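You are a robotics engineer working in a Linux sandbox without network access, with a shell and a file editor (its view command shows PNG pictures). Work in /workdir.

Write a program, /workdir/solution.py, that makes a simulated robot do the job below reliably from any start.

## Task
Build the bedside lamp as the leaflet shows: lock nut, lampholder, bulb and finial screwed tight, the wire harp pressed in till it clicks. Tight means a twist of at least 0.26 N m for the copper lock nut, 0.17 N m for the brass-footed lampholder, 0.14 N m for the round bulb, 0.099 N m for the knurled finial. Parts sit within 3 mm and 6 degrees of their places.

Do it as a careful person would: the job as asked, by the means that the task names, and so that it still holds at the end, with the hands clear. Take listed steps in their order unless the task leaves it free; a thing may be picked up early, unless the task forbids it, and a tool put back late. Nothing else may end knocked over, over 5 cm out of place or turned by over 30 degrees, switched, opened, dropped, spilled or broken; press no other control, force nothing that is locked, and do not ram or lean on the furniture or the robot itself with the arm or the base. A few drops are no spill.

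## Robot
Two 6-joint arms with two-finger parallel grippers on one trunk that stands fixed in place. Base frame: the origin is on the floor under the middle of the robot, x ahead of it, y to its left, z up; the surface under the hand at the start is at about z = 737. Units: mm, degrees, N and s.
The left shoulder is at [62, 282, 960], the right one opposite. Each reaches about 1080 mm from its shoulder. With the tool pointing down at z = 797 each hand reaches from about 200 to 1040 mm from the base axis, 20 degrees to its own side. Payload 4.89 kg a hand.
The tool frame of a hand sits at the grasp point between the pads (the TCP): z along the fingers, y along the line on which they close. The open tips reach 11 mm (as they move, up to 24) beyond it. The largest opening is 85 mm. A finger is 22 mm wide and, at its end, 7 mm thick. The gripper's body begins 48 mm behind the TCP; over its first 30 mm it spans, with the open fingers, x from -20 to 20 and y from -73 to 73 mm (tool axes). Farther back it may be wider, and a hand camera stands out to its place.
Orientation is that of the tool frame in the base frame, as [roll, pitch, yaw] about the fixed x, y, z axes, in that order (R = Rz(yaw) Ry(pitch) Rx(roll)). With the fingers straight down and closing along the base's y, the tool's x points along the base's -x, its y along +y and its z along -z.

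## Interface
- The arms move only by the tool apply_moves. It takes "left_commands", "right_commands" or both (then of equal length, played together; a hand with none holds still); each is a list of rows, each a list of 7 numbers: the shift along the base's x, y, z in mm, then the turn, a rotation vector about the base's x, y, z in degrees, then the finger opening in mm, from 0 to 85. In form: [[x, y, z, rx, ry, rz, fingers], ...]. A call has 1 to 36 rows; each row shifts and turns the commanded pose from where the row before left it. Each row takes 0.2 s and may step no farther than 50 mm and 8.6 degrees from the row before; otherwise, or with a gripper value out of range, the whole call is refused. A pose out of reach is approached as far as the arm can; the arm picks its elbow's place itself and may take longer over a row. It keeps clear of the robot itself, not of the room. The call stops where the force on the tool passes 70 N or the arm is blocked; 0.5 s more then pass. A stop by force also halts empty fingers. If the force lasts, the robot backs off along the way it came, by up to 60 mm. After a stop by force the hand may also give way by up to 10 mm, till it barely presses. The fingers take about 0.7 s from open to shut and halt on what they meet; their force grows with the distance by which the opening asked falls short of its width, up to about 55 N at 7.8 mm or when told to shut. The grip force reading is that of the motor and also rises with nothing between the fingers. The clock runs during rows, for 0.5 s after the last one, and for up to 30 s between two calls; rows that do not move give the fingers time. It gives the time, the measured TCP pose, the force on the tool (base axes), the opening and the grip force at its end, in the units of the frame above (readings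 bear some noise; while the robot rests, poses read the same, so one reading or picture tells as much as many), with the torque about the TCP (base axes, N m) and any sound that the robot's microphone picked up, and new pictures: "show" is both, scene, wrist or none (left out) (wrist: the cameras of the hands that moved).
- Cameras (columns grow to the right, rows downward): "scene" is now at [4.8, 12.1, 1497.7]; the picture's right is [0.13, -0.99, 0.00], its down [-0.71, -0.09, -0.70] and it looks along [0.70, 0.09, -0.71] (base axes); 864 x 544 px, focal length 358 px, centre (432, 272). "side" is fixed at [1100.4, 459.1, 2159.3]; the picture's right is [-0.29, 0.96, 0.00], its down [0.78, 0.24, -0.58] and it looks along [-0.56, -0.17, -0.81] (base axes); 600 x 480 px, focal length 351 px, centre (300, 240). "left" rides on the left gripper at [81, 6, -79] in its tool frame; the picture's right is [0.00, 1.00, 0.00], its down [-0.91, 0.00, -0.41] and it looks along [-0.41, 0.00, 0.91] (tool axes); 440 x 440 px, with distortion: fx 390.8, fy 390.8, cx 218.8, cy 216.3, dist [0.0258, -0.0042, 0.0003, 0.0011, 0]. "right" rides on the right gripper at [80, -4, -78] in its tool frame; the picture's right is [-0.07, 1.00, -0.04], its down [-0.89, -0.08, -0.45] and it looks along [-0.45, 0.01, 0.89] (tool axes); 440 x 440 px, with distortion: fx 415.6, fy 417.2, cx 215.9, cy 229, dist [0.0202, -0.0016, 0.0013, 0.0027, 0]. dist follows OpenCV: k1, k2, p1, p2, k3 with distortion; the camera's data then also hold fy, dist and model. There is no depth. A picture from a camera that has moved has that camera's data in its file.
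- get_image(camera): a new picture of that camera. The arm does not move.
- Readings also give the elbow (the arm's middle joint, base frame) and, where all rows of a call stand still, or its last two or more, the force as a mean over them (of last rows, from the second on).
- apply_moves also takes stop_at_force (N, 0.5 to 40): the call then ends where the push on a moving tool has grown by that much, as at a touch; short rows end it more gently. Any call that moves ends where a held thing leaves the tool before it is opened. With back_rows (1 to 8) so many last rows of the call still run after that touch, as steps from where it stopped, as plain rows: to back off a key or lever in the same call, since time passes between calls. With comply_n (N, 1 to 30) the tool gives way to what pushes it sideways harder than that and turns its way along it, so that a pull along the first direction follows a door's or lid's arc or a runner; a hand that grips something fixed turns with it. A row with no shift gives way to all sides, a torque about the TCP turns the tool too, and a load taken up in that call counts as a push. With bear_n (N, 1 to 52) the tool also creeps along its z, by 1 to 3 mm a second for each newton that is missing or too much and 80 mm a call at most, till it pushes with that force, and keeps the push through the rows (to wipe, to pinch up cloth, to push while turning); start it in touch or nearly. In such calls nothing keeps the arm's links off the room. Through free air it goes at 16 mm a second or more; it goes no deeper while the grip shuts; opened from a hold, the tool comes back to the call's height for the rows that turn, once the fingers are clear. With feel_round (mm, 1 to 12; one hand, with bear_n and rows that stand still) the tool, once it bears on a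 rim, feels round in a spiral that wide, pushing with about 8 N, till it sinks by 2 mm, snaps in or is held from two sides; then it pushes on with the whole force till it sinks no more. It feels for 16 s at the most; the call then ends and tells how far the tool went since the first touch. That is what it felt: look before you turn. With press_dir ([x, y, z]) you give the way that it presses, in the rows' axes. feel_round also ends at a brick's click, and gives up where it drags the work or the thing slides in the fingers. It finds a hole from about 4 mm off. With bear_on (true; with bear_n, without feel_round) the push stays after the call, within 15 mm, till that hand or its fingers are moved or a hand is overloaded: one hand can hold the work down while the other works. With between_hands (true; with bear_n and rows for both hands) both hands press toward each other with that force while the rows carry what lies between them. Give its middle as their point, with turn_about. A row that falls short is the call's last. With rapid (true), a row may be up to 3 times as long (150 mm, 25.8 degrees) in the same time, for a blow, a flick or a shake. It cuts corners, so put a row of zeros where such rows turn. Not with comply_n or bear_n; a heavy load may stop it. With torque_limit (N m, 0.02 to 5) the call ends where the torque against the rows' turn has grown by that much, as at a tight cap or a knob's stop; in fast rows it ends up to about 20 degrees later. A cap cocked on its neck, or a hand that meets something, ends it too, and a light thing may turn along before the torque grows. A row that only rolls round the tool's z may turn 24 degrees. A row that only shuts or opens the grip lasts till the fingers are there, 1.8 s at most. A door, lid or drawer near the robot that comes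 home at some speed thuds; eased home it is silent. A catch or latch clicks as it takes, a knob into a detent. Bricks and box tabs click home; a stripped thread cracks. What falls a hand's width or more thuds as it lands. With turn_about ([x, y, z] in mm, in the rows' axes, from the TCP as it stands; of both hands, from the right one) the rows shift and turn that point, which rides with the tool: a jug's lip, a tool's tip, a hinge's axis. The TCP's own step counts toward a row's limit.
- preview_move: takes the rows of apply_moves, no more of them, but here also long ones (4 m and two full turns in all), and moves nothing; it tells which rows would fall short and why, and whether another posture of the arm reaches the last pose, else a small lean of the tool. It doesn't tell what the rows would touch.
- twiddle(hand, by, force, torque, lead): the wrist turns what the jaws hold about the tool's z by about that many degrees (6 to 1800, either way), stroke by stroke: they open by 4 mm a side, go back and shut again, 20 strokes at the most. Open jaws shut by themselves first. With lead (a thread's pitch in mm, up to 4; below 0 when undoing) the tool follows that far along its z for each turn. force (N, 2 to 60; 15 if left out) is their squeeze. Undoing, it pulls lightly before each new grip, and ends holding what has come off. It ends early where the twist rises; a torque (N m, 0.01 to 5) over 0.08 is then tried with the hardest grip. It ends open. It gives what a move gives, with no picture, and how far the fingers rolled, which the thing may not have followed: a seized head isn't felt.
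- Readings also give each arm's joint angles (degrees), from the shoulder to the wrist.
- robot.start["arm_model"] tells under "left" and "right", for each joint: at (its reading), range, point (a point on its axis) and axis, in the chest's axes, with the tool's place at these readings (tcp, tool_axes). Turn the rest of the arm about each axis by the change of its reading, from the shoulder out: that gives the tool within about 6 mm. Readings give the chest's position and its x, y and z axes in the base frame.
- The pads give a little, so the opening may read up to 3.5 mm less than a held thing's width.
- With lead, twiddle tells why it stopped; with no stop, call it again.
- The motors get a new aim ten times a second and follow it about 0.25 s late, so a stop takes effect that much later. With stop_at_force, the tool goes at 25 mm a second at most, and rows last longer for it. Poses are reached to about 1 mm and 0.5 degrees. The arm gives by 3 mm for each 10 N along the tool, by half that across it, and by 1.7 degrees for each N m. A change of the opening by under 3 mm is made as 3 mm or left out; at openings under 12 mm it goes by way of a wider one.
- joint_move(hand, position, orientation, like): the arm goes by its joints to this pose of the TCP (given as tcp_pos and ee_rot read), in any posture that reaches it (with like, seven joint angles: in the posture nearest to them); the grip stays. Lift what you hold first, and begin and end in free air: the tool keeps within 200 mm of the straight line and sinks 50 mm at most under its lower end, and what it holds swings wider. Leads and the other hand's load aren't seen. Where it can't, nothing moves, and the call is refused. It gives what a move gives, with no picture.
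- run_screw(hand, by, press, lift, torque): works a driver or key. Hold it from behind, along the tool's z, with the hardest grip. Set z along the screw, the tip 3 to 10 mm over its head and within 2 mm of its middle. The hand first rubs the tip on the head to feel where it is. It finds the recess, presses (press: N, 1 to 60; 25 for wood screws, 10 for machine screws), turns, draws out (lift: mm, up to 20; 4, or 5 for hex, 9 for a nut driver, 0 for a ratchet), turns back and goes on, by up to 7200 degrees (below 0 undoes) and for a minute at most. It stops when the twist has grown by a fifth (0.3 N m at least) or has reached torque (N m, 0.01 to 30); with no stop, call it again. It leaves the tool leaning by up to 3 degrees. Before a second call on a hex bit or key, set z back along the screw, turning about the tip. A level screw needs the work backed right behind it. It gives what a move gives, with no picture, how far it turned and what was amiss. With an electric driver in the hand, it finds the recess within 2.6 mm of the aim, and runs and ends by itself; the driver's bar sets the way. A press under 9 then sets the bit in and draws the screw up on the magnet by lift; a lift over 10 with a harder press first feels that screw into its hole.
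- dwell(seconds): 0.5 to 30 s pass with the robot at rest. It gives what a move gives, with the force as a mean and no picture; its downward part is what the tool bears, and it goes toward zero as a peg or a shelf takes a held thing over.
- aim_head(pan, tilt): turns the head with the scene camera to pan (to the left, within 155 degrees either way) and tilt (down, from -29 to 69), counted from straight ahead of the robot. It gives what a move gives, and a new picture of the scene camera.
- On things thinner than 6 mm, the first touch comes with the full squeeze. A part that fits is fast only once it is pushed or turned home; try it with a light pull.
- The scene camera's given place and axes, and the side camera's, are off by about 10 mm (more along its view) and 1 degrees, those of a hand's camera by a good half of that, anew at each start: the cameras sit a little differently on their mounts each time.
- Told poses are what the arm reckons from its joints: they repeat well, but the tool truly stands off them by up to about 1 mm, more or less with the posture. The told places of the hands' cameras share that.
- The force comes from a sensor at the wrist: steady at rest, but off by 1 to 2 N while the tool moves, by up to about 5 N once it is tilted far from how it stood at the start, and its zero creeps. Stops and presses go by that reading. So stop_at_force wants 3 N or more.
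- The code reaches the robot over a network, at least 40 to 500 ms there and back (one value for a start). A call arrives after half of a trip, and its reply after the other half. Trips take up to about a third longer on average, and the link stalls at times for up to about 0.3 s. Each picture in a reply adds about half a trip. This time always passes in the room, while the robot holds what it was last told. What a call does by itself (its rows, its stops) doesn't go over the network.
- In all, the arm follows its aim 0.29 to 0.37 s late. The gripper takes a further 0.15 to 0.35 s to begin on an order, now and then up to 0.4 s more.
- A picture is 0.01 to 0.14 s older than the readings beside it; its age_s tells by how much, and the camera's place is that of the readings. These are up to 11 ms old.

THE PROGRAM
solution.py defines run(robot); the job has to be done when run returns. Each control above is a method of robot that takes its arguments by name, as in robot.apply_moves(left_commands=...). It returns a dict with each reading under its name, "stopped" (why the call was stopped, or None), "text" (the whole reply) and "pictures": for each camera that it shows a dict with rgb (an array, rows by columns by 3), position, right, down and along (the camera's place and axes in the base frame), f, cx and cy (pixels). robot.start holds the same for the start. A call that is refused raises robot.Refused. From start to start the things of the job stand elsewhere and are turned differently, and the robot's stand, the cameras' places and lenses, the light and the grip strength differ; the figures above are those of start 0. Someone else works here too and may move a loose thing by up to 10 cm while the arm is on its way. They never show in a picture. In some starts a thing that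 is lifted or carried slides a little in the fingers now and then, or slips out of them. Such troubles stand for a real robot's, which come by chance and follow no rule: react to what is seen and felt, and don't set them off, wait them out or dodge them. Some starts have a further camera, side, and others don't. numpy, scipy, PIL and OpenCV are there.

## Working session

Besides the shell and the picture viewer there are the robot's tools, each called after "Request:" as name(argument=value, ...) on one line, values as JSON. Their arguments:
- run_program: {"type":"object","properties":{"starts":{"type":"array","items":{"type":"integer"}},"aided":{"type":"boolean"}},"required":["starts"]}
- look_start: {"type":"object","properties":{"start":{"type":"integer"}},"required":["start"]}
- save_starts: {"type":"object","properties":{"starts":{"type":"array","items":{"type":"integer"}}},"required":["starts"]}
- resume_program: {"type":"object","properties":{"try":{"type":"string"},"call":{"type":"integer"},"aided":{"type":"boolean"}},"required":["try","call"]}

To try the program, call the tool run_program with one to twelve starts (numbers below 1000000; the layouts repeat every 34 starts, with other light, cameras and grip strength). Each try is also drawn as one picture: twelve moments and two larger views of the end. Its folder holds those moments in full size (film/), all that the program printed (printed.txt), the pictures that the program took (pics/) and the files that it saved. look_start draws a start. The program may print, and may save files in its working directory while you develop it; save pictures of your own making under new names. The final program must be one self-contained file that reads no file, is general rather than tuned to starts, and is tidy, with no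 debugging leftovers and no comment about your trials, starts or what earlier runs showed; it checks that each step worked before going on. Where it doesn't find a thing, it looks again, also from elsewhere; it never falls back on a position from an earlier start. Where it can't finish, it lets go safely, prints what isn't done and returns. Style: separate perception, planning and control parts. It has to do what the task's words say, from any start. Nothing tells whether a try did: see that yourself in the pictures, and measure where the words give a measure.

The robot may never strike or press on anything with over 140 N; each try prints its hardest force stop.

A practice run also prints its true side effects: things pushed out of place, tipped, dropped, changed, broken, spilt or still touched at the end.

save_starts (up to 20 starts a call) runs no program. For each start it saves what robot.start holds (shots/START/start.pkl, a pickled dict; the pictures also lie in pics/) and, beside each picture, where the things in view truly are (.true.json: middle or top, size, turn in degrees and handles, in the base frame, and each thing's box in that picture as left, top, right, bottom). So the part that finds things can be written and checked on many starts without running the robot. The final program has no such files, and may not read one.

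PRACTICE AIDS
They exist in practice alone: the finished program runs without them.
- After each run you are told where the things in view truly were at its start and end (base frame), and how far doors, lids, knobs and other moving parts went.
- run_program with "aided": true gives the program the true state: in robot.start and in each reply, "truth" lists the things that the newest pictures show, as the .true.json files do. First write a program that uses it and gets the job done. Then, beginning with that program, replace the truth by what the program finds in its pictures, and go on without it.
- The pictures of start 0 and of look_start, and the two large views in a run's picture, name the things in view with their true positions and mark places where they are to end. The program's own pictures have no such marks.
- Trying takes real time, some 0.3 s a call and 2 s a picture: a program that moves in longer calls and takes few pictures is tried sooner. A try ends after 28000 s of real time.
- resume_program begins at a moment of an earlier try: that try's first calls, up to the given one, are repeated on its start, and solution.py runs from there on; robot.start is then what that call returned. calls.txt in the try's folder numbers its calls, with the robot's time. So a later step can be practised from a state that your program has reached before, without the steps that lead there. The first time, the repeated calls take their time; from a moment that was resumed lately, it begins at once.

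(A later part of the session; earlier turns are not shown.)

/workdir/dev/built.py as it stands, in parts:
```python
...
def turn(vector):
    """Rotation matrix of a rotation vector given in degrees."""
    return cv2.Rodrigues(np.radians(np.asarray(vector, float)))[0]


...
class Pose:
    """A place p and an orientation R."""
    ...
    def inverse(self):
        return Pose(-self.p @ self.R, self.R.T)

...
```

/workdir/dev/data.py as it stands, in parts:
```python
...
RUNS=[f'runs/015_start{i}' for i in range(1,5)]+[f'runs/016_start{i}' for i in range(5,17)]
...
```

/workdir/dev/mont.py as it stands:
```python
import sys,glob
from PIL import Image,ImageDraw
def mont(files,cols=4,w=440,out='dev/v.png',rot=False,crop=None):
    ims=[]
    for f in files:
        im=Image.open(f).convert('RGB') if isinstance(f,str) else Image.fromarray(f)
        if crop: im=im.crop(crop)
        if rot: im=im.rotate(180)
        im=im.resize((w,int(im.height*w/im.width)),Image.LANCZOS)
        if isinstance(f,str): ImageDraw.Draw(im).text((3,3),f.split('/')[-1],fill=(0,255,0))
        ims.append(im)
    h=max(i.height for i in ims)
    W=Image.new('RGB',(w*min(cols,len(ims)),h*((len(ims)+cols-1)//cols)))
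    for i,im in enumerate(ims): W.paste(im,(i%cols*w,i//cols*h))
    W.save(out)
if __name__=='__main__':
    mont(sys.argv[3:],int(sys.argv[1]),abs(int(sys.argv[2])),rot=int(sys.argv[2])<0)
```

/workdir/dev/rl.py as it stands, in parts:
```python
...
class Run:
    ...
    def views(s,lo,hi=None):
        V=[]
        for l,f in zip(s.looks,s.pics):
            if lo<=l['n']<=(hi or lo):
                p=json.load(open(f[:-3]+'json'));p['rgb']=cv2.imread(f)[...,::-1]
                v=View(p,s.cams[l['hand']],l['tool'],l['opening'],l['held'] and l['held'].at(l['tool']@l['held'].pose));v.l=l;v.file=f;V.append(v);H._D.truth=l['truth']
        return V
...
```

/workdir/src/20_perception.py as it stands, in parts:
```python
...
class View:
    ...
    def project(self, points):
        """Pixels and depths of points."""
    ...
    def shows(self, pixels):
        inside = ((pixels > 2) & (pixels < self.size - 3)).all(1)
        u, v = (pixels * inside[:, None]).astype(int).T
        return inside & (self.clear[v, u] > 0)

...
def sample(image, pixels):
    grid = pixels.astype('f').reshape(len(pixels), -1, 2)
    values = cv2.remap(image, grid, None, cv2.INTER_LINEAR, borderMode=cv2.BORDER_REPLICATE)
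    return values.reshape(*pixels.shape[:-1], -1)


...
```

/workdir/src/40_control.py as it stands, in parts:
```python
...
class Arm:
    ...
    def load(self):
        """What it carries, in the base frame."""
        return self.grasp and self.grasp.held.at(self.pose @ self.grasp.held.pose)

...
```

```bash
cd /workdir; cat > dev/lg.sh <<'EOF'
#!/bin/sh
# lg.sh RUN LO HI [a]   (a: with moves)
awk -v lo=$2 -v hi=$3 '$1+0>=lo && $1+0<=hi && $1~/^[0-9]/' /workdir/runs/$1/log.txt | grep -v '< look' | if [ "$4" = a ]; then cat; else grep -Ev '^[0-9]+ [0-9]+ +[lr] ?[0-9]+ d\[[^S]*N *$'; fi | sed -E 's/^([0-9]+) [0-9]+ +/\1 /; s/ \([0-4]\.[0-9]s\)//; s/force on the tool changed.*/touch/' | cut -c1-${W:-190}
EOF
chmod +x dev/lg.sh; grep -n '=====' runs/020_start40/log.txt | cut -d: -f2 | tr '\n' ' ' | sed 's/> build =*//g'; echo; dev/lg.sh 020_start40 270 330 a | tail -62
```

```text
52 110  cup 73 159  barrel 94 206  ring 114 253  ball 153 319  ring 173 365  cone 193 403  sleeve 246 506  sleeve 271 555  sleeve 324 642  sleeve 327 651  sleeve 330 660  sleeve 333 670  sleeve 
270 r 2 d[0.1 -1.1 -0.7 0 0.4 0.3] g28.8 -> [924.4 -307.1 820.2] F[-0.2 -0.4 0.7] Tz-0.02 w28.9 0.1N 
271 < track sleeve backing 0.08 hue 0.04 moved[-1.4 1.3 0.4] turned[2.2 -1.9 15.7]
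271 < sight_resting None
271 !!SNAG in take the sleeve is not where it was
271 > build =========== sleeve
272 r 1 d[0 0 0 0 0 0] g85.0 -> [924.4 -307.1 820.1] F[0.2 -0.4 0.8] Tz-0.04 w85.1 0.1N 
273 r22 d[-88.5 -16.7 146.9 0.1 0 146.4] g85.0 -> [835.9 -324.3 967.3] F[1.4 0.4 0.3] Tz0.04 w85.1 0.1N 
275 r 8 d[8.8 48.1 0 0 0 -35] g85.0 -> [844.4 -275.6 967.1] F[0.7 -0.5 0.7] Tz0.04 w85.1 0.0N 
277 r12 d[11.5 -92.6 0 0 0 70] g85.0 -> [856.6 -368.6 967.5] F[0.2 -0.5 0.4] Tz0.06 w85.1 0.0N 
278 < find sleeve 0.08 sleeve mid[942 -220 757.7] tilt90.0 dir-90 ERR[258 -198 -136.3] Ttilt0 Tyaw-133.0
278 > sweep 
279 r14 d[-191.3 403.2 90.9 -9.7 16.1 -22] g85.0 -> [664.7 34.4 1058] F[0.3 -0.6 -0.4] Tz-0.03 w85.1 0.1N 
281 r 7 d[25 -145 0 -0.1 1 -30] g85.0 -> [689.7 -110.6 1058.4] F[0 -0.1 0.1] Tz-0.03 w85.1 0.1N 
283 r 7 d[0 -150 0 0 0 20] g85.0 -> [689.5 -260.4 1058.1] F[0.5 -0.3 -0.3] Tz-0.04 w85.1 0.1N 
285 r 7 d[135 0 0 2.1 -9.7 5] g85.0 -> [825.1 -259.7 1057.8] F[-0.3 -0.9 0.5] Tz0.01 w85.1 0.1N 
287 r 7 d[-15 150 0 0 0 -25] g85.0 -> [809.6 -109.7 1058.2] F[0.6 -0.7 0] Tz0.01 w85.1 0.1N 
289 r 7 d[-55 130 0 0.1 -3 25] g85.0 -> [755 20 1058] F[0.7 -0.4 0.4] Tz0.03 w85.1 0.3N 
291 r 9 d[35 -225 0 10.9 -18.8 30] g85.0 -> [789.5 -205.6 1058.3] F[1 -0.3 0.8] Tz0.11 w85.1 0.0N 
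293 r10 d[-90 250 0 1.9 -4.5 -45] g85.0 -> [699.4 45.3 1057.8] F[0.6 -0.2 0.9] Tz0.10 w85.1 0.1N 
295 r 8 d[25 70 0 3.2 11.4 -32] g85.0 -> [724.5 114.4 1057.8] F[1.3 0.1 -0.2] Tz-0.01 w85.1 0.1N 
297 r18 d[-245 -575 31.6 4.9 17.1 32] g85.0 -> [479.6 -460.6 1089.6] F[1 -0.6 0.2] Tz-0.01 w85.1 0.1N 
298 l13 d[215 -325 -31.6 1.5 8.8 -20] g85.0 -> [695 134.8 1057.9] F[-0.7 0 -0.4] Tz0.00 w85.1 0.1N 
300 l 7 d[-5 145 0 0.1 1 30] g85.0 -> [689.9 280.4 1058.4] F[-0.1 -0.2 -0.1] Tz-0.01 w85.1 0.1N 
302 l 7 d[0 150 0 0 0 -20] g85.0 -> [689.8 430 1058.5] F[0 -0.4 -0.2] Tz-0.01 w85.1 0.0N 
304 l 7 d[135 0 0 -2.2 -9.8 -5] g85.0 -> [825.3 430 1058] F[0 -0.1 0.2] Tz-0.01 w85.1 0.1N 
306 l 7 d[-15 -150 0 0 0 25] g85.0 -> [809.9 279.8 1057.8] F[0.2 0.4 0] Tz0.00 w85.1 0.0N 
308 l 7 d[-25 -130 0 -0.1 -2.9 -25] g85.0 -> [785.6 150 1058.1] F[-0.2 -0.2 0.2] Tz0.00 w85.1 0.1N 
310 l 9 d[5 225 0 -10.9 -18.9 -30] g85.0 -> [789.8 374.6 1058.5] F[0.7 -0.1 0.4] Tz-0.02 w85.1 0.2N 
312 l10 d[-60 -250 0 -1.9 -4.5 45] g85.0 -> [730.1 125 1058.3] F[1 0.9 -0.1] Tz-0.02 w85.1 0.1N 
314 l 8 d[25 -70 0 -3.2 11.4 32] g85.0 -> [754.9 55 1057.9] F[0.1 0 -0.1] Tz0.04 w85.1 0.1N 
315 < find sleeve 0.21 sleeve mid[637.5 365.6 757.7] tilt89.8 dir-2 ERR[-46.5 387.6 -136.3] Ttilt0 Tyaw-133.0
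315 > confirm ['sleeve']
316 l11 d[-156.5 228.3 -186 12.5 -11.1 32.6] g85.0 -> [598.4 283.2 872.3] F[0.7 -0.9 -0.7] Tz0.13 w85.1 0.0N 
318 l14 d[60.1 80.3 98.4 -23.3 40.8 -69.9] g85.0 -> [658.3 363.9 971.1] F[-0.5 -0.5 -0.4] Tz-0.03 w85.1 0.0N 
320 l 7 d[-91.7 8.7 -11 -2.3 -24.9 0] g85.0 -> [567 372.7 959.6] F[0.7 -0.1 0] Tz0.01 w85.1 0.1N 
321 < find sleeve 0.23 sleeve mid[959.2 464.2 757.7] tilt89.9 dir97 ERR[275.2 486.2 -136.3] Ttilt0 Tyaw-133.0
321 < plan_part left sleeve tool [957.9 474.4 775.6] ax[1.3 -9.9 -56.4] yaw-82.6 lean80 cost98 held[13.5 0 20.6] goal None
321 > take left sleeve tool [957.9 474.4 775.6] ax[1.3 -9.9 -56.4] yaw-82.6 lean80 cost98 held[13.5 0 20.6]
322 l 1 d[0 0 0 0 0 0] g28.8 -> [567 372.6 959.6] F[0.5 0 0.2] Tz0.01 w28.5 0.3N 
323 l17 d[391 102.1 -139.2 -12.6 12.2 102.7] g28.8 -> [804.1 433.6 875.7] F[-4 -1.5 1.8] Tz0.09 w31.9 0.0N STOP:row 12 (left force on the tool passed its lim
323 !!SNAG in take stopped in row 12 (left hand): the force on the tool passed its limit at 81 N (the readings are from after the stop); the commanded pose is now the measured one
324 l 1 d[0 0 0 0 0 0] g42.9 -> [804.3 434.1 875.4] F[-0.2 -0.2 -0.1] Tz0.00 w42.9 0.1N 
324 > build =========== sleeve
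324 < plan_part left sleeve tool [957.9 474.4 775.6] ax[1.3 -9.9 -56.4] yaw-82.6 lean80 cost98 held[13.5 0 20.6] goal None
324 > take left sleeve tool [957.9 474.4 775.6] ax[1.3 -9.9 -56.4] yaw-82.6 lean80 cost98 held[13.5 0 20.6]
325 l 1 d[0 0 0 0 0 0] g28.8 -> [802.9 434.7 875.5] F[-5 1.3 1.4] Tz0.05 w28.9 2.7N 
326 l 8 d[153.8 40.8 -55.1 -5.9 -2.2 34.5] g28.8 -> [806.5 435.7 875.1] F[-5.8 -1.8 2.5] Tz0.12 w31.9 1.5N STOP:row 4 (left force on the tool passed its limi
326 !!SNAG in take stopped in row 4 (left hand): the force on the tool passed its limit at 100 N (the readings are from after the stop); the commanded pose is now the measured one
327 l 1 d[0 0 0 0 0 0] g42.9 -> [807.8 435.8 874.4] F[0 -0.4 0.1] Tz-0.02 w42.9 0.1N 
327 > build =========== sleeve
327 < plan_part left sleeve tool [957.9 474.4 775.6] ax[1.3 -9.9 -56.4] yaw-82.6 lean80 cost98 held[13.5 0 20.6] goal None
327 > take left sleeve tool [957.9 474.4 775.6] ax[1.3 -9.9 -56.4] yaw-82.6 lean80 cost98 held[13.5 0 20.6]
328 l 1 d[0 0 0 0 0 0] g28.8 -> [805.4 436.5 875.2] F[-7.8 1.9 2.5] Tz0.06 w29.3 3.8N 
329 l 7 d[151.4 38.7 -54.5 -4.5 -5.3 28.1] g28.8 -> [807.5 437.6 874.7] F[-13.4 -0.7 3.6] Tz0.15 w30.0 5.5N STOP:row 3 (left force on the tool passed its limi
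329 !!SNAG in take stopped in row 3 (left hand): the force on the tool passed its limit at 85 N (the readings are from after the stop); the commanded pose is now the measured one
330 l 1 d[0 0 0 0 0 0] g41.0 -> [809.3 437.6 873.9] F[-0.4 -0.6 0] Tz-0.02 w41.0 0.0N 
330 > build =========== sleeve
330 < plan_part left sleeve tool [957.9 474.4 775.6] ax[1.3 -9.9 -56.4] yaw-82.6 lean80 cost98 held[13.5 0 20.6] goal None
330 > take left sleeve tool [957.9 474.4 775.6] ax[1.3 -9.9 -56.4] yaw-82.6 lean80 cost98 held[13.5 0 20.6]
```

View /workdir/runs/020_start40/film.png

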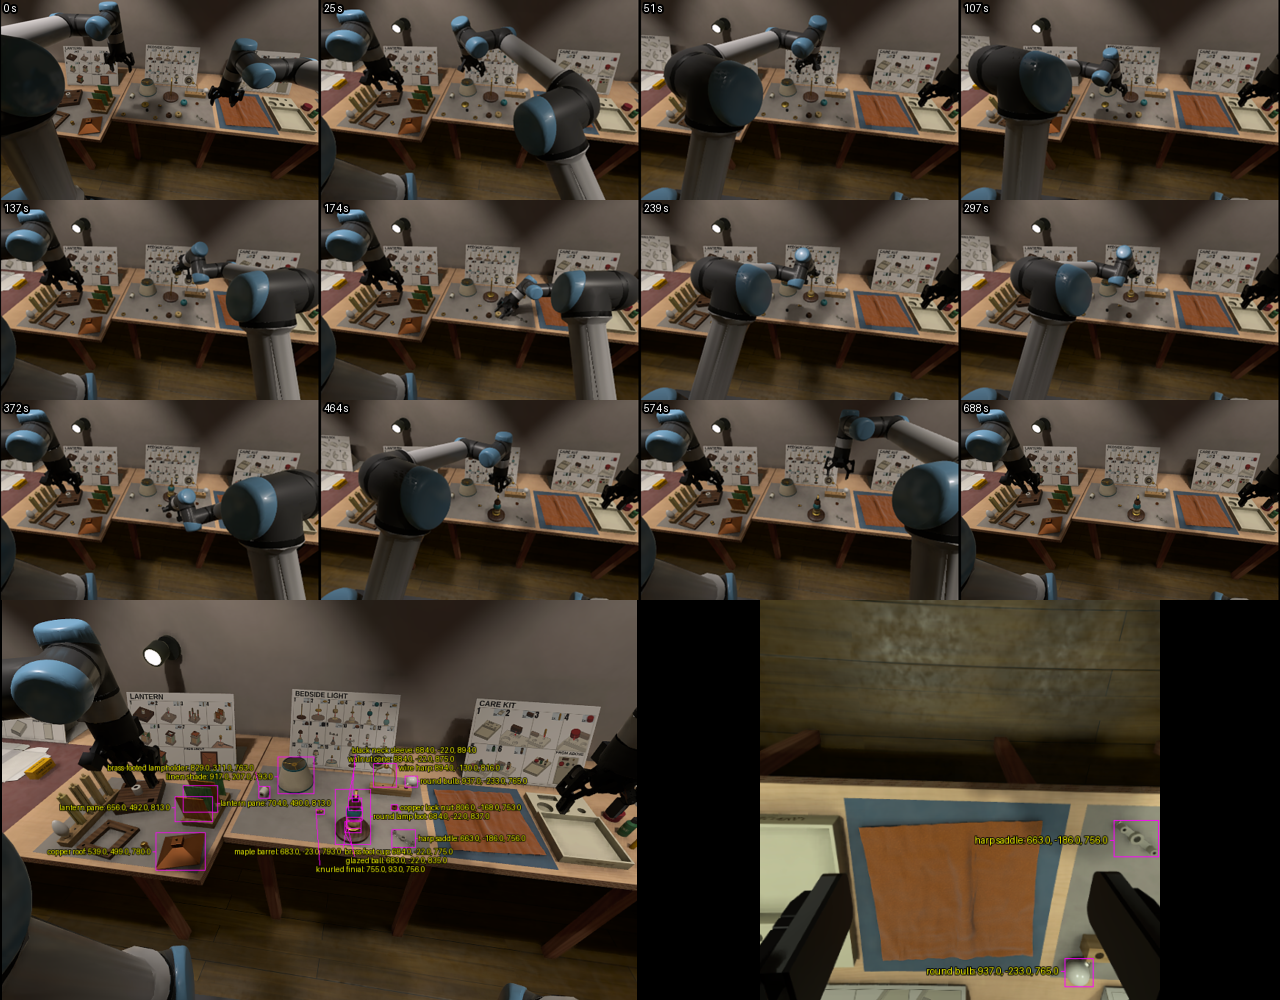

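```bash
cd /workdir && for s in 40 41 43; do echo == $s; grep -E 'find_on_lamp' runs/020_start$s/log.txt | awk '{printf "%s:%s %s/%s  ",$1,$9,$5,$8}'; echo; grep -E '< track' runs/020_start$s/log.txt | awk '{printf "%s:%s %s/%s  ",$1,substr($5,1,3),$7,$9}' | sed 's/0\././g'; echo; done; dev/lg.sh 020_start43 225 262 | tail -22
```

```text
== 40
73:cup 0.41/0.8  94:barrel 0.26/-0.1  114:ring 0.41/1.2  153:ball 0.23/-0.0  173:ring 0.47/-0.4  193:cone 0.42/-0.0  238:sleeve 0.13/-0.1  246:sleeve 0.20/0.2  
56:cup .80/.53  64:cup .66/.58  64:foo .76/.86  77:bar .74/.57  85:bar .78/.29  85:foo .73/.74  98:rin .72/.72  106:rin .66/.50  106:foo .72/.75  118:bal .75/.39  126:bal .74/.17  126:foo .78/.85  157:rin .64/.87  165:rin .68/.79  165:foo .69/.68  177:con .79/.69  185:con .75/.24  185:foo .64/.72  197:foo .57/.59  209:sle .58/.54  218:sle .46/.10  218:foo .70/.56  246:foo .72/.66  271:sle .08/.04  
== 41
92:cup 0.43/0.4  113:barrel 0.20/-0.2  121:barrel 0.52/-0.3  140:ring 0.32/0.1  163:ball 0.25/-0.7  182:ring 0.38/0.7  202:cone 0.29/-0.2  238:sleeve 0.09/1.0  245:sleeve 0.15/0.6  
63:foo .71/.63  74:cup .86/.84  83:cup .65/.49  83:foo .76/.67  96:bar .62/.47  104:bar .75/.35  104:foo .77/.65  121:foo .58/.64  124:rin .71/.66  132:rin .66/.46  132:foo .74/.68  144:bal .55/.46  152:bal .81/.30  152:foo .70/.44  166:rin .75/.81  174:rin .61/.48  174:foo .65/.68  186:con .80/.42  194:con .81/.27  194:foo .69/.49  206:sle .42/.29  223:sle .41/.30  230:sle .40/.16  230:foo .70/.59  245:foo .63/.62  445:sle -.03/.14  545:sle -.00/.08  561:sle -.01/.57  
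== 43
72:cup 0.54/0.5  93:barrel 0.27/0.0  125:ring 0.48/-1.0  146:ball 0.50/-1.9  166:ring 0.59/-0.3  185:cone 0.37/0.6  206:sleeve 0.26/-0.5  234:saddle 0.16/0.0  241:saddle 0.27/0.1  
55:cup .87/.67  63:cup .69/.52  63:foo .76/.85  76:bar .77/.71  84:bar .81/.26  84:foo .76/.75  97:foo .67/.61  109:rin .71/.67  117:rin .74/.64  117:foo .76/.76  129:bal .73/.64  138:bal .83/.62  138:foo .64/.64  150:rin .69/.88  158:rin .64/.68  158:foo .73/.56  170:con .78/.60  177:con .72/.46  177:foo .76/.70  189:sle .75/.80  198:sle .56/.22  198:foo .78/.57  209:sad .51/.65  217:sad .43/.08  217:foo .76/.72  241:foo .70/.68  244:nut .73/.25  254:nut .76/.26  264:nut .74/.26  274:nut .75/.23  284:nut .74/.26  294:nut .75/.26  304:nut .74/.27  
234 < find_on_lamp 0.16 over seat 0.0 saddle mid[750.1 -141.6 893] tilt0.1 dir13 ERR[-0.9 -1.6 0] Ttilt0 Tyaw13.0
234 > check_lamp 
241 < track foot backing 0.70 hue 0.68 moved[0.7 0 -0.6] turned[0 0 0]
241 < locate_lamp 0.70 moved[0.7 0 -0.6] foot mid[750.9 -142.3 823] tilt0.0 dir-0 ERR[-0.1 -1.3 -1] Ttilt0 Tyaw-115.0
241 < find_on_lamp 0.27 over seat 0.1 saddle mid[751.1 -141.7 892.5] tilt0.0 dir13 ERR[0.1 -1.7 -0.5] Ttilt0 Tyaw13.0 (5.0s)
241 > build =========== nut
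241 < plan_part right nut tool [715.6 -43.8 762] ax[0 0 -57.3] yaw165.0 lean0 cost30 held[0 0 25.9] goal None
241 > take right nut tool [715.6 -43.8 762] ax[0 0 -57.3] yaw165.0 lean0 cost30 held[0 0 25.9]
244 < track nut backing 0.73 hue 0.25 moved[-0.7 0 0.1] turned[0 0 0]
244 < sight_resting None
244 !!SNAG in take the nut is not where it was
244 > build =========== nut
251 < find nut 0.51 nut mid[715.6 -44.1 740.8] tilt0.0 dir0 ERR[0.6 -1.1 -0.2] Ttilt0 Tyaw-146.0
251 < plan_part right nut tool [715.6 -44.1 761.6] ax[0 0 -57.3] yaw165.0 lean0 cost27 held[0 0 25.4] goal None
251 > take right nut tool [715.6 -44.1 761.6] ax[0 0 -57.3] yaw165.0 lean0 cost27 held[0 0 25.4]
254 < track nut backing 0.76 hue 0.26 moved[-0.8 0.2 0] turned[0 0 0]
254 < sight_resting None
254 !!SNAG in take the nut is not where it was
254 > build =========== nut
261 < find nut 0.52 nut mid[715.3 -43.9 740.8] tilt0.0 dir0 ERR[0.3 -0.9 -0.2] Ttilt0 Tyaw-146.0
261 < plan_part right nut tool [715.3 -43.9 761.6] ax[0 0 -57.3] yaw165.0 lean0 cost27 held[0 0 25.4] goal None
261 > take right nut tool [715.3 -43.9 761.6] ax[0 0 -57.3] yaw165.0 lean0 cost27 held[0 0 25.4]
```

```bash
cd /workdir && dev/lg.sh 020_start41 206 224 | cut -c1-150; cat > /tmp/a.py <<'EOF'
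from rl import *
F=[]
for r,ns in (('020_start40',(209,218,238,246,317,321)),('020_start41',(206,230,238,245)),('020_start43',(209,217,234,241,244))):
    R=Run(r);F+=[v.file for n in ns for v in R.views(n)]
mont(F,5,340,rot=True)
EOF
dev/py /tmp/a.py
```

```text
206 < track sleeve backing 0.42 hue 0.29 moved[-0.2 -0.1 -0] turned[0 0 0]
206 < sight_resting None
206 !!SNAG in take the sleeve is not where it was
206 > build =========== sleeve
214 < find sleeve 0.25 sleeve mid[740.4 249.6 756] tilt0.0 dir0 ERR[0.4 -0.4 -0] Ttilt0 Tyaw-82.0
214 > confirm ['sleeve']
220 < find sleeve 0.26 sleeve mid[740.4 249.4 755.9] tilt0.0 dir0 ERR[0.4 -0.6 -0.1] Ttilt0 Tyaw-82.0
220 < plan_part left sleeve tool [740.4 249.4 774.8] ax[0 0 -57.3] yaw180.0 lean0 cost21 held[0 0 25.6] goal None
220 > take left sleeve tool [740.4 249.4 774.8] ax[0 0 -57.3] yaw180.0 lean0 cost21 held[0 0 25.6]
223 < track sleeve backing 0.41 hue 0.30 moved[0 0.2 -0] turned[0 0 0]
223 < sight_resting sleeve mid[740.4 249.6 755.9] tilt0.0 dir0 ERR[0.4 -0.4 -0.1] Ttilt0 Tyaw-82.0
```

View /workdir/dev/v.png

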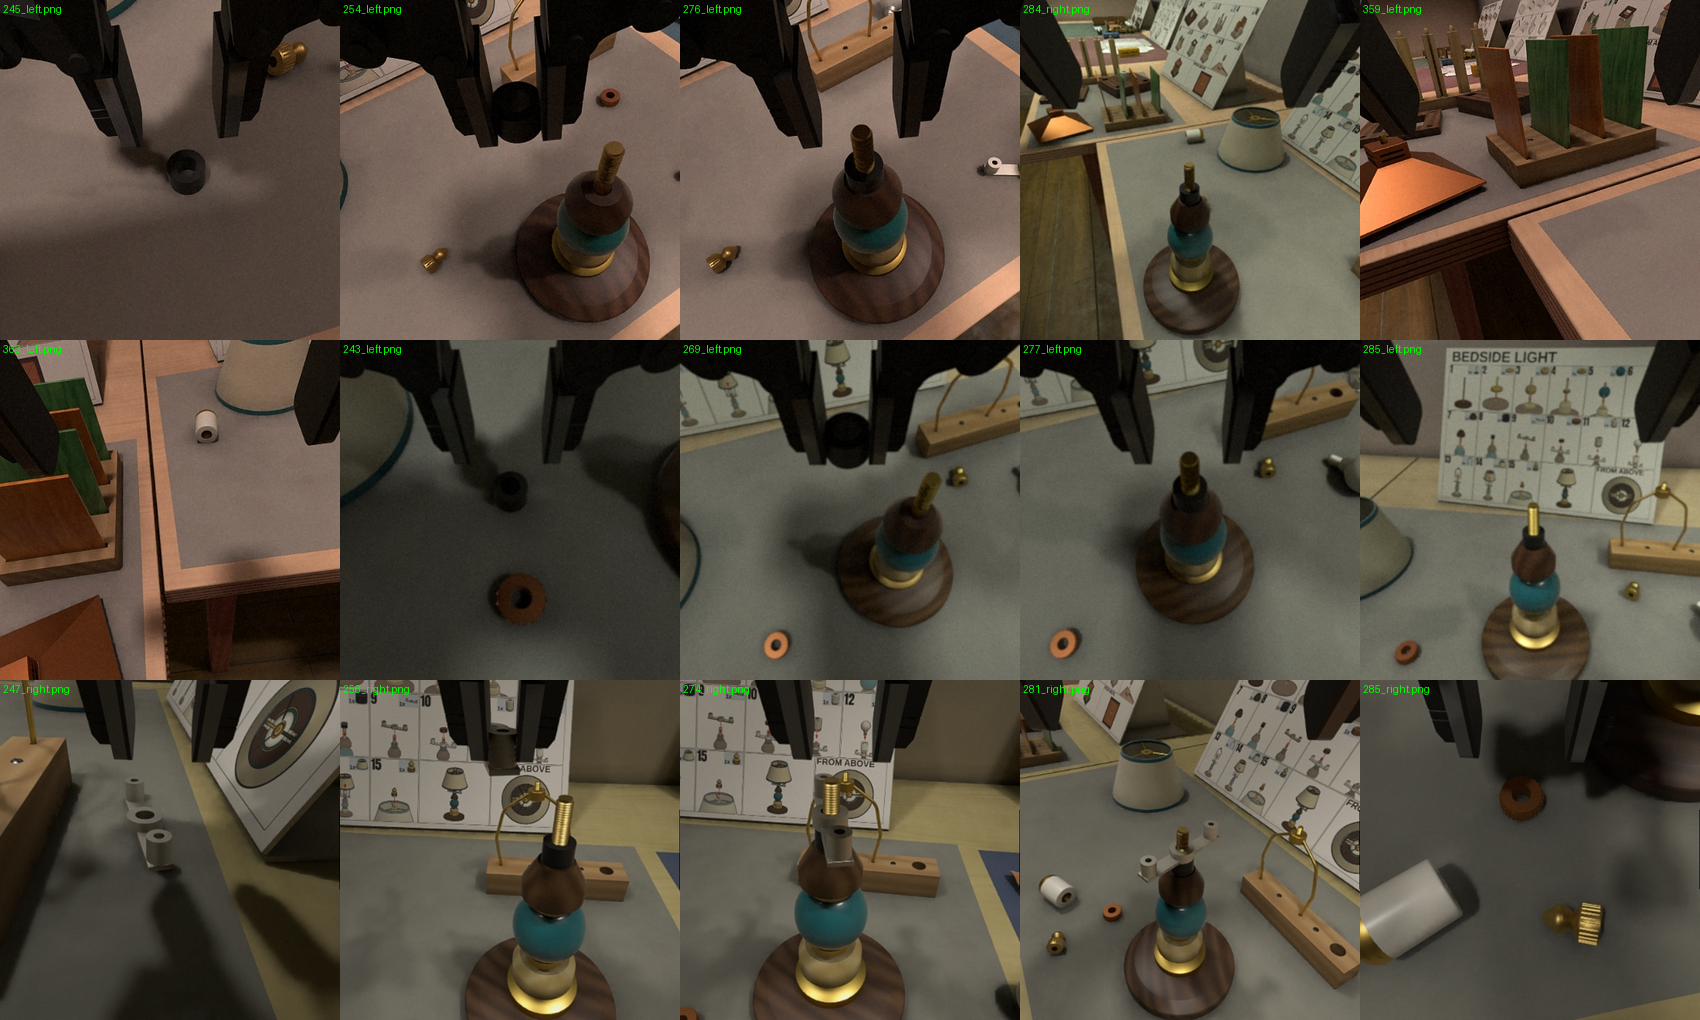

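```bash
cd /workdir && cat > /tmp/a.py <<'EOF'
from rl import *
im=np.full((700,1500,3),255,'u1');rows=[]
def px(a,b): return (int(750-a*.9),int(220-b*.9))
for i in range(34):
    seen={}
    for f in glob.glob(f'shots/{i}/pics/*.true.json'):
        for t in json.load(open(f))['things']: seen[(t['name'],tuple(t['centre']))]=t
    T=list(seen.values());h=[t for t in T if t['name']=='wire harp'][0];L=[t for t in T if t['name']=='leaflet'];own=min(L,key=lambda t:abs(t['centre'][1]-h['centre'][1]-170))
    P=Pose(own['centre'],turn(Z*(own['yaw']+90))).inverse;tz=[t for t in T if t['name']=='round lamp foot'][0]['foot_top_z'][0]
    s=f"{i} yaw {own['yaw']:.0f} h{own['foot_top_z'][1]-tz:.0f} w{own['size'][0]:.0f} harp{P(h['centre'])[:2].round()}{h['yaw']-own['yaw']:.0f}"
    for t in T:
        c=P(t['centre'])
        if t['name'] in H._NAMES: cv2.circle(im,px(c[1],c[0]),3 if t['name']!='linen shade' else 65,(0,160,0),1);continue
        if 'size' not in t or 'yaw' not in t: continue
        if t['name']=='leaflet' and t is not own and abs(c[1])<900: s+=f" L{c[:2].round()}{t['yaw']-own['yaw']:.0f} {t['size']} h{t['foot_top_z'][1]-tz:.0f}"
        top=t['foot_top_z'][1]-tz;R=turn(Z*(t['yaw']-own['yaw']-90))
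        pts=np.array([px(*(c+R@(np.array(t['size'])*[a,b,0]/2))[1::-1]) for a,b in((-1,-1),(-1,1),(1,1),(1,-1))])
        cv2.polylines(im,[pts],True,(255,0,0) if top>160 else (255,160,0) if top>70 else (0,0,255) if top>20 else (180,180,180),1)
    if i<12: print(s)
mont([im],1,1500)
EOF
dev/py /tmp/a.py | sed 's/  */ /g; s/\.0//g'
```

```text
Traceback (most recent call last):
  File "/tmp/a.py", line 8, in <module>
    T=list(seen.values());h=[t for t in T if t['name']=='wire harp'][0];L=[t for t in T if t['name']=='leaflet'];own=min(L,key=lambda t:abs(t['centre'][1]-h['centre'][1]-170))
                                                                                                                     ~~~^^^^^^^^^^^^^^^^^^^^^^^^^^^^^^^^^^^^^^^^^^^^^^^^^^^^^^^
ValueError: min() iterable argument is empty
```

View /workdir/dev/v.png

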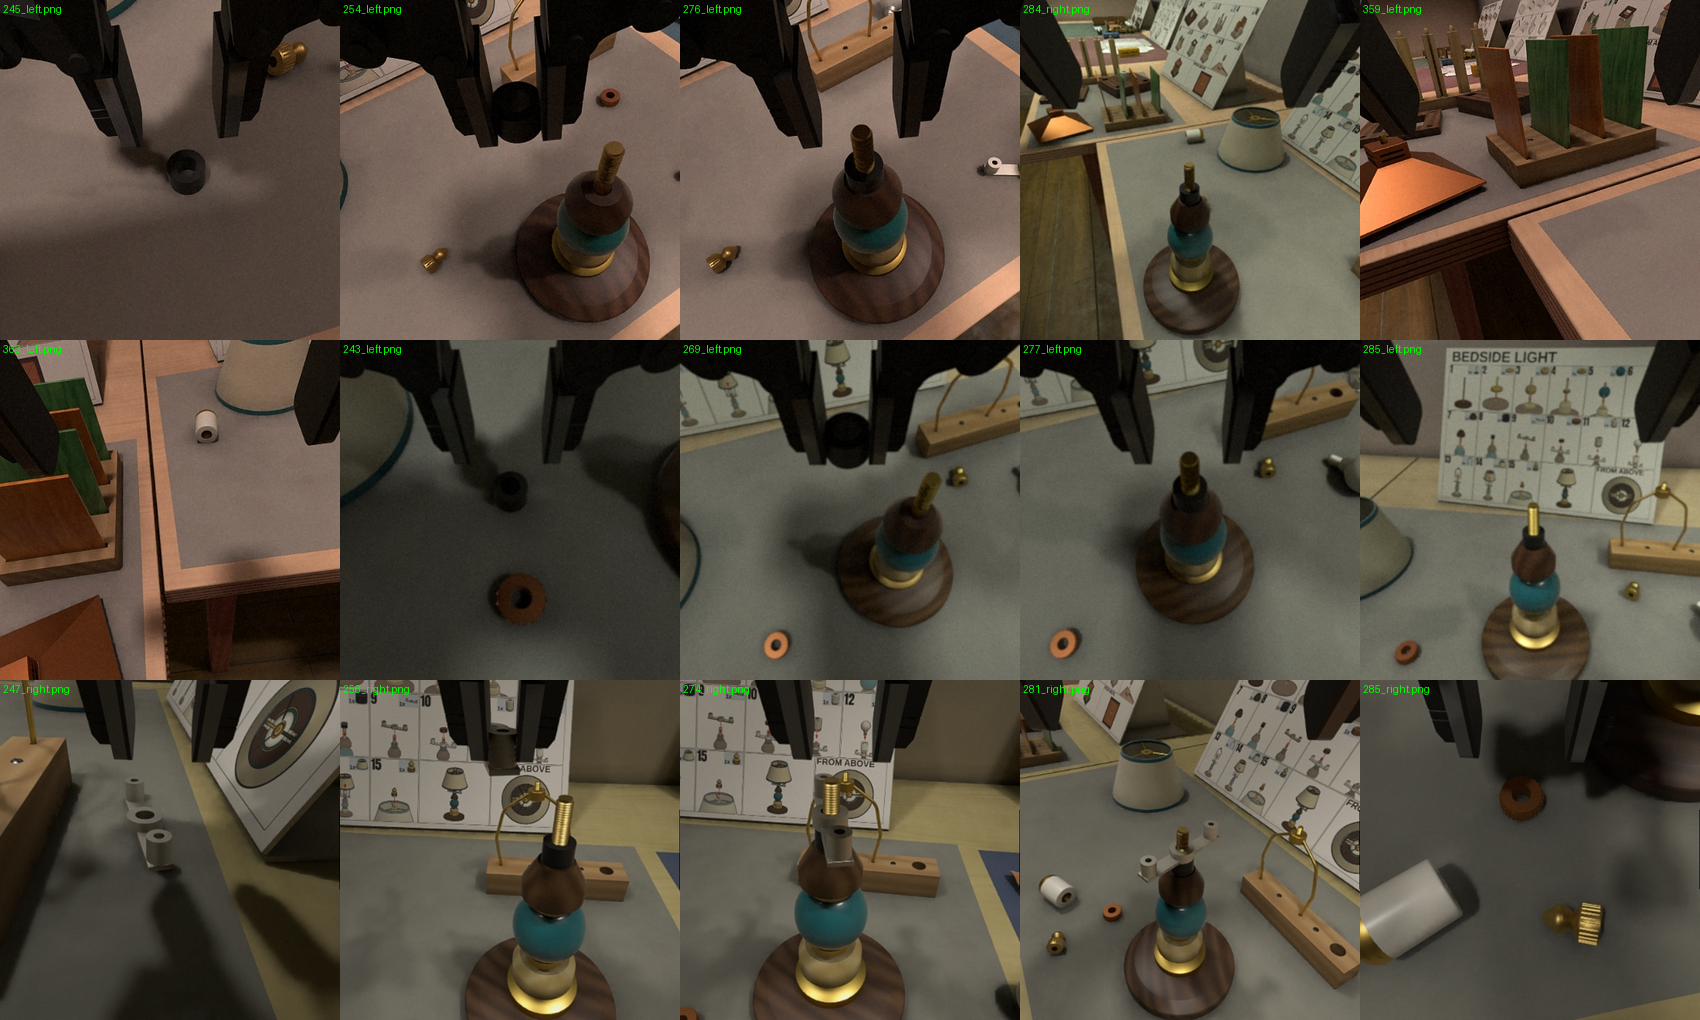

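```bash
cd /workdir && cat > /tmp/a.py <<'EOF'
from rl import *
import pickle
im=np.full((620,1400,3),255,'u1');names=Counter()
def px(a,b): return (int(850-a*.9),int(280-b*.9))
for i in range(34):
    seen={}
    for f in glob.glob(f'shots/{i}/pics/*.true.json'):
        for t in json.load(open(f))['things']: seen[(t['name'],tuple(t['centre']))]=t
    for f in glob.glob(f'runs/01[56]_start{i}/log.pkl'):
        for l in pickle.load(open(f,'rb')):
            for t in l['truth']: seen[(t['name'],tuple(t['centre']))]=t
    T=list(seen.values());h=[t for t in T if t['name']=='wire harp'][0]
    P=Pose(h['centre'],turn(Z*(h['yaw']+90))).inverse;f=[t for t in T if t['name']=='round lamp foot'][0];tz=f['foot_top_z'][0]
    s=f"{i} harp{h['centre'][:2]} {h['yaw']:.0f} s{f['size'][0]/124:.2f}"
    for t in T:
        c=P(t['centre'])
        if t['name'] in H._NAMES: cv2.circle(im,px(c[1],c[0]),3 if t['name']!='linen shade' else 65,(0,160,0),1);continue
        if 'size' not in t or 'yaw' not in t: continue
        top=t['foot_top_z'][1]-tz;R=turn(Z*(t['yaw']-h['yaw']-90));names[t['name'],round(top,-1)]+=1
        if t['name']=='leaflet': s+=f" L{c[:2].round()}{t['yaw']-h['yaw']:.0f} {t['size']} h{top:.0f}"
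        pts=np.array([px(*(c+R@(np.array(t['size'])*[a,b,0]/2))[1::-1]) for a,b in((-1,-1),(-1,1),(1,1),(1,-1))])
        cv2.polylines(im,[pts],True,(255,0,0) if top>160 else (255,160,0) if top>70 else (0,0,255) if top>20 else (180,180,180),1)
    if 0<i<17: print(s)
for a in range(-500,1000,100): cv2.putText(im,str(a),px(a,300),0,.4,(0,0,0));cv2.line(im,px(a,310),px(a,290),(0,0,0))
mont([im],1,1400);print(dict(names))
EOF
dev/py /tmp/a.py | sed 's/  */ /g; s/\.0//g'
```

```text
1 harp[884, -151] -93 s0.98 L[219. 209.]1 [399, 183, 252] h252
2 harp[883, -56] -91 s0.94 L[202. 210.]-1 [420, 193, 265] h265
3 harp[865, -94] -92 s11 L[208. 169.]0 [452, 207, 286] h286
4 harp[901, -89] -94 s0.94 L[200. 279.]1 [411, 188, 259] h259
5 harp[915, -98] -91 s0.95 L[206. 146.]-1 [409, 188, 258] h259
6 harp[894, -130] -92 s0.94 L[209. 174.]1 [424, 195, 268] h268
7 harp[874, -21] -86 s0.96 L[203. 162.]-5 [407, 186, 257] h257
8 harp[904, -172] -95 s0.97 L[211. 171.]0 [432, 198, 273] h273
9 harp[891, -140] -92 s0.92 L[210. 163.]2 [430, 197, 272] h272
10 harp[914, -71] -88 s0.94 L[204. 285.]-4 [395, 181, 249] h249
11 harp[901, -107] -91 s13 L[214. 172.]0 [438, 201, 277] h277
12 harp[915, -16] -86 s0.94 L[210. 126.]2 [395, 181, 249] h249
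13 harp[880, -110] -92 s0.93 L[207. 181.]1 [399, 183, 252] h252
14 harp[914, -28] -86 s10 L[214. 174.]1 [429, 197, 271] h271
15 harp[887, -43] -88 s11 L[207. 150.]1 [428, 196, 271] h271
16 harp[885, 31] -86 s0.97 L[207. 154.]-3 [388, 178, 245] h245
{('lantern pane', 120): 39, ('lantern pane', 130): 30, ('leaflet', 250): 4, ('lantern pane', 110): 8, ('leaflet', 260): 4, ('copper roof', 70): 3, ('leaflet', 290): 1, ('copper roof', 60): 2, ('leaflet', 270): 5, ('leaflet', 280): 1, ('leaflet', 240): 1}
```

View /workdir/dev/v.png

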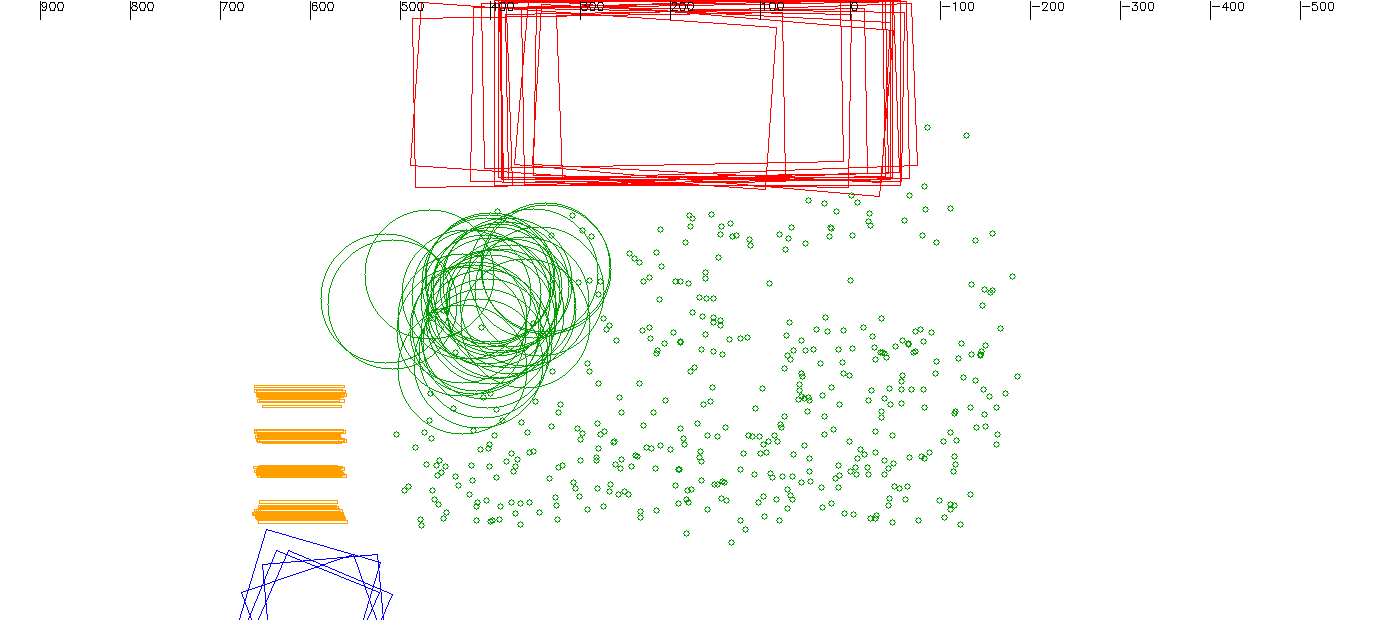

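```bash
cd /workdir && cat > /tmp/b.py <<'EOF'
from data import *
ims=[]
for run in RUNS[:12]:
    V,T,cams=load(run);h=dict(T)['harp'];tz=dict(T)['foot']['foot_top_z'][0]
    P=Pose(np.r_[h['centre'][:2],tz],turn(Z*(h['yaw']+90)))
    a,b=np.meshgrid(np.arange(800,-400,-2.),np.arange(300,-420,-2.));pts=P(np.c_[b.ravel(),a.ravel(),0*a.ravel()]);st=[]
    for v in V:
        p,d=v.project(pts);c=np.exp(sample(v.colour,p.reshape(*a.shape,2))-v.camera.grey)*110;c[~v.shows(p).reshape(a.shape)]=np.nan;st.append(c)
    im=np.nan_to_num(np.nanmedian(st,0)).clip(0,255).astype('u1').copy()
    for s in np.vstack([c.spots for c in cams.values()]):
        q=P.inverse(s)
        if q[2]>25: cv2.circle(im,(int((800-q[1])/2),int((300-q[0])/2)),1,(255,0,0) if q[2]>140 else (255,255,0),-1)
    cv2.putText(im,run[14:],(5,15),0,.5,(0,255,0));ims.append(im)
mont(ims,3,560,out='dev/v1.png')
EOF
dev/py /tmp/b.py 2>&1 | grep -v -i 'warn\|nanmedian'
```

```text
(no output)
```

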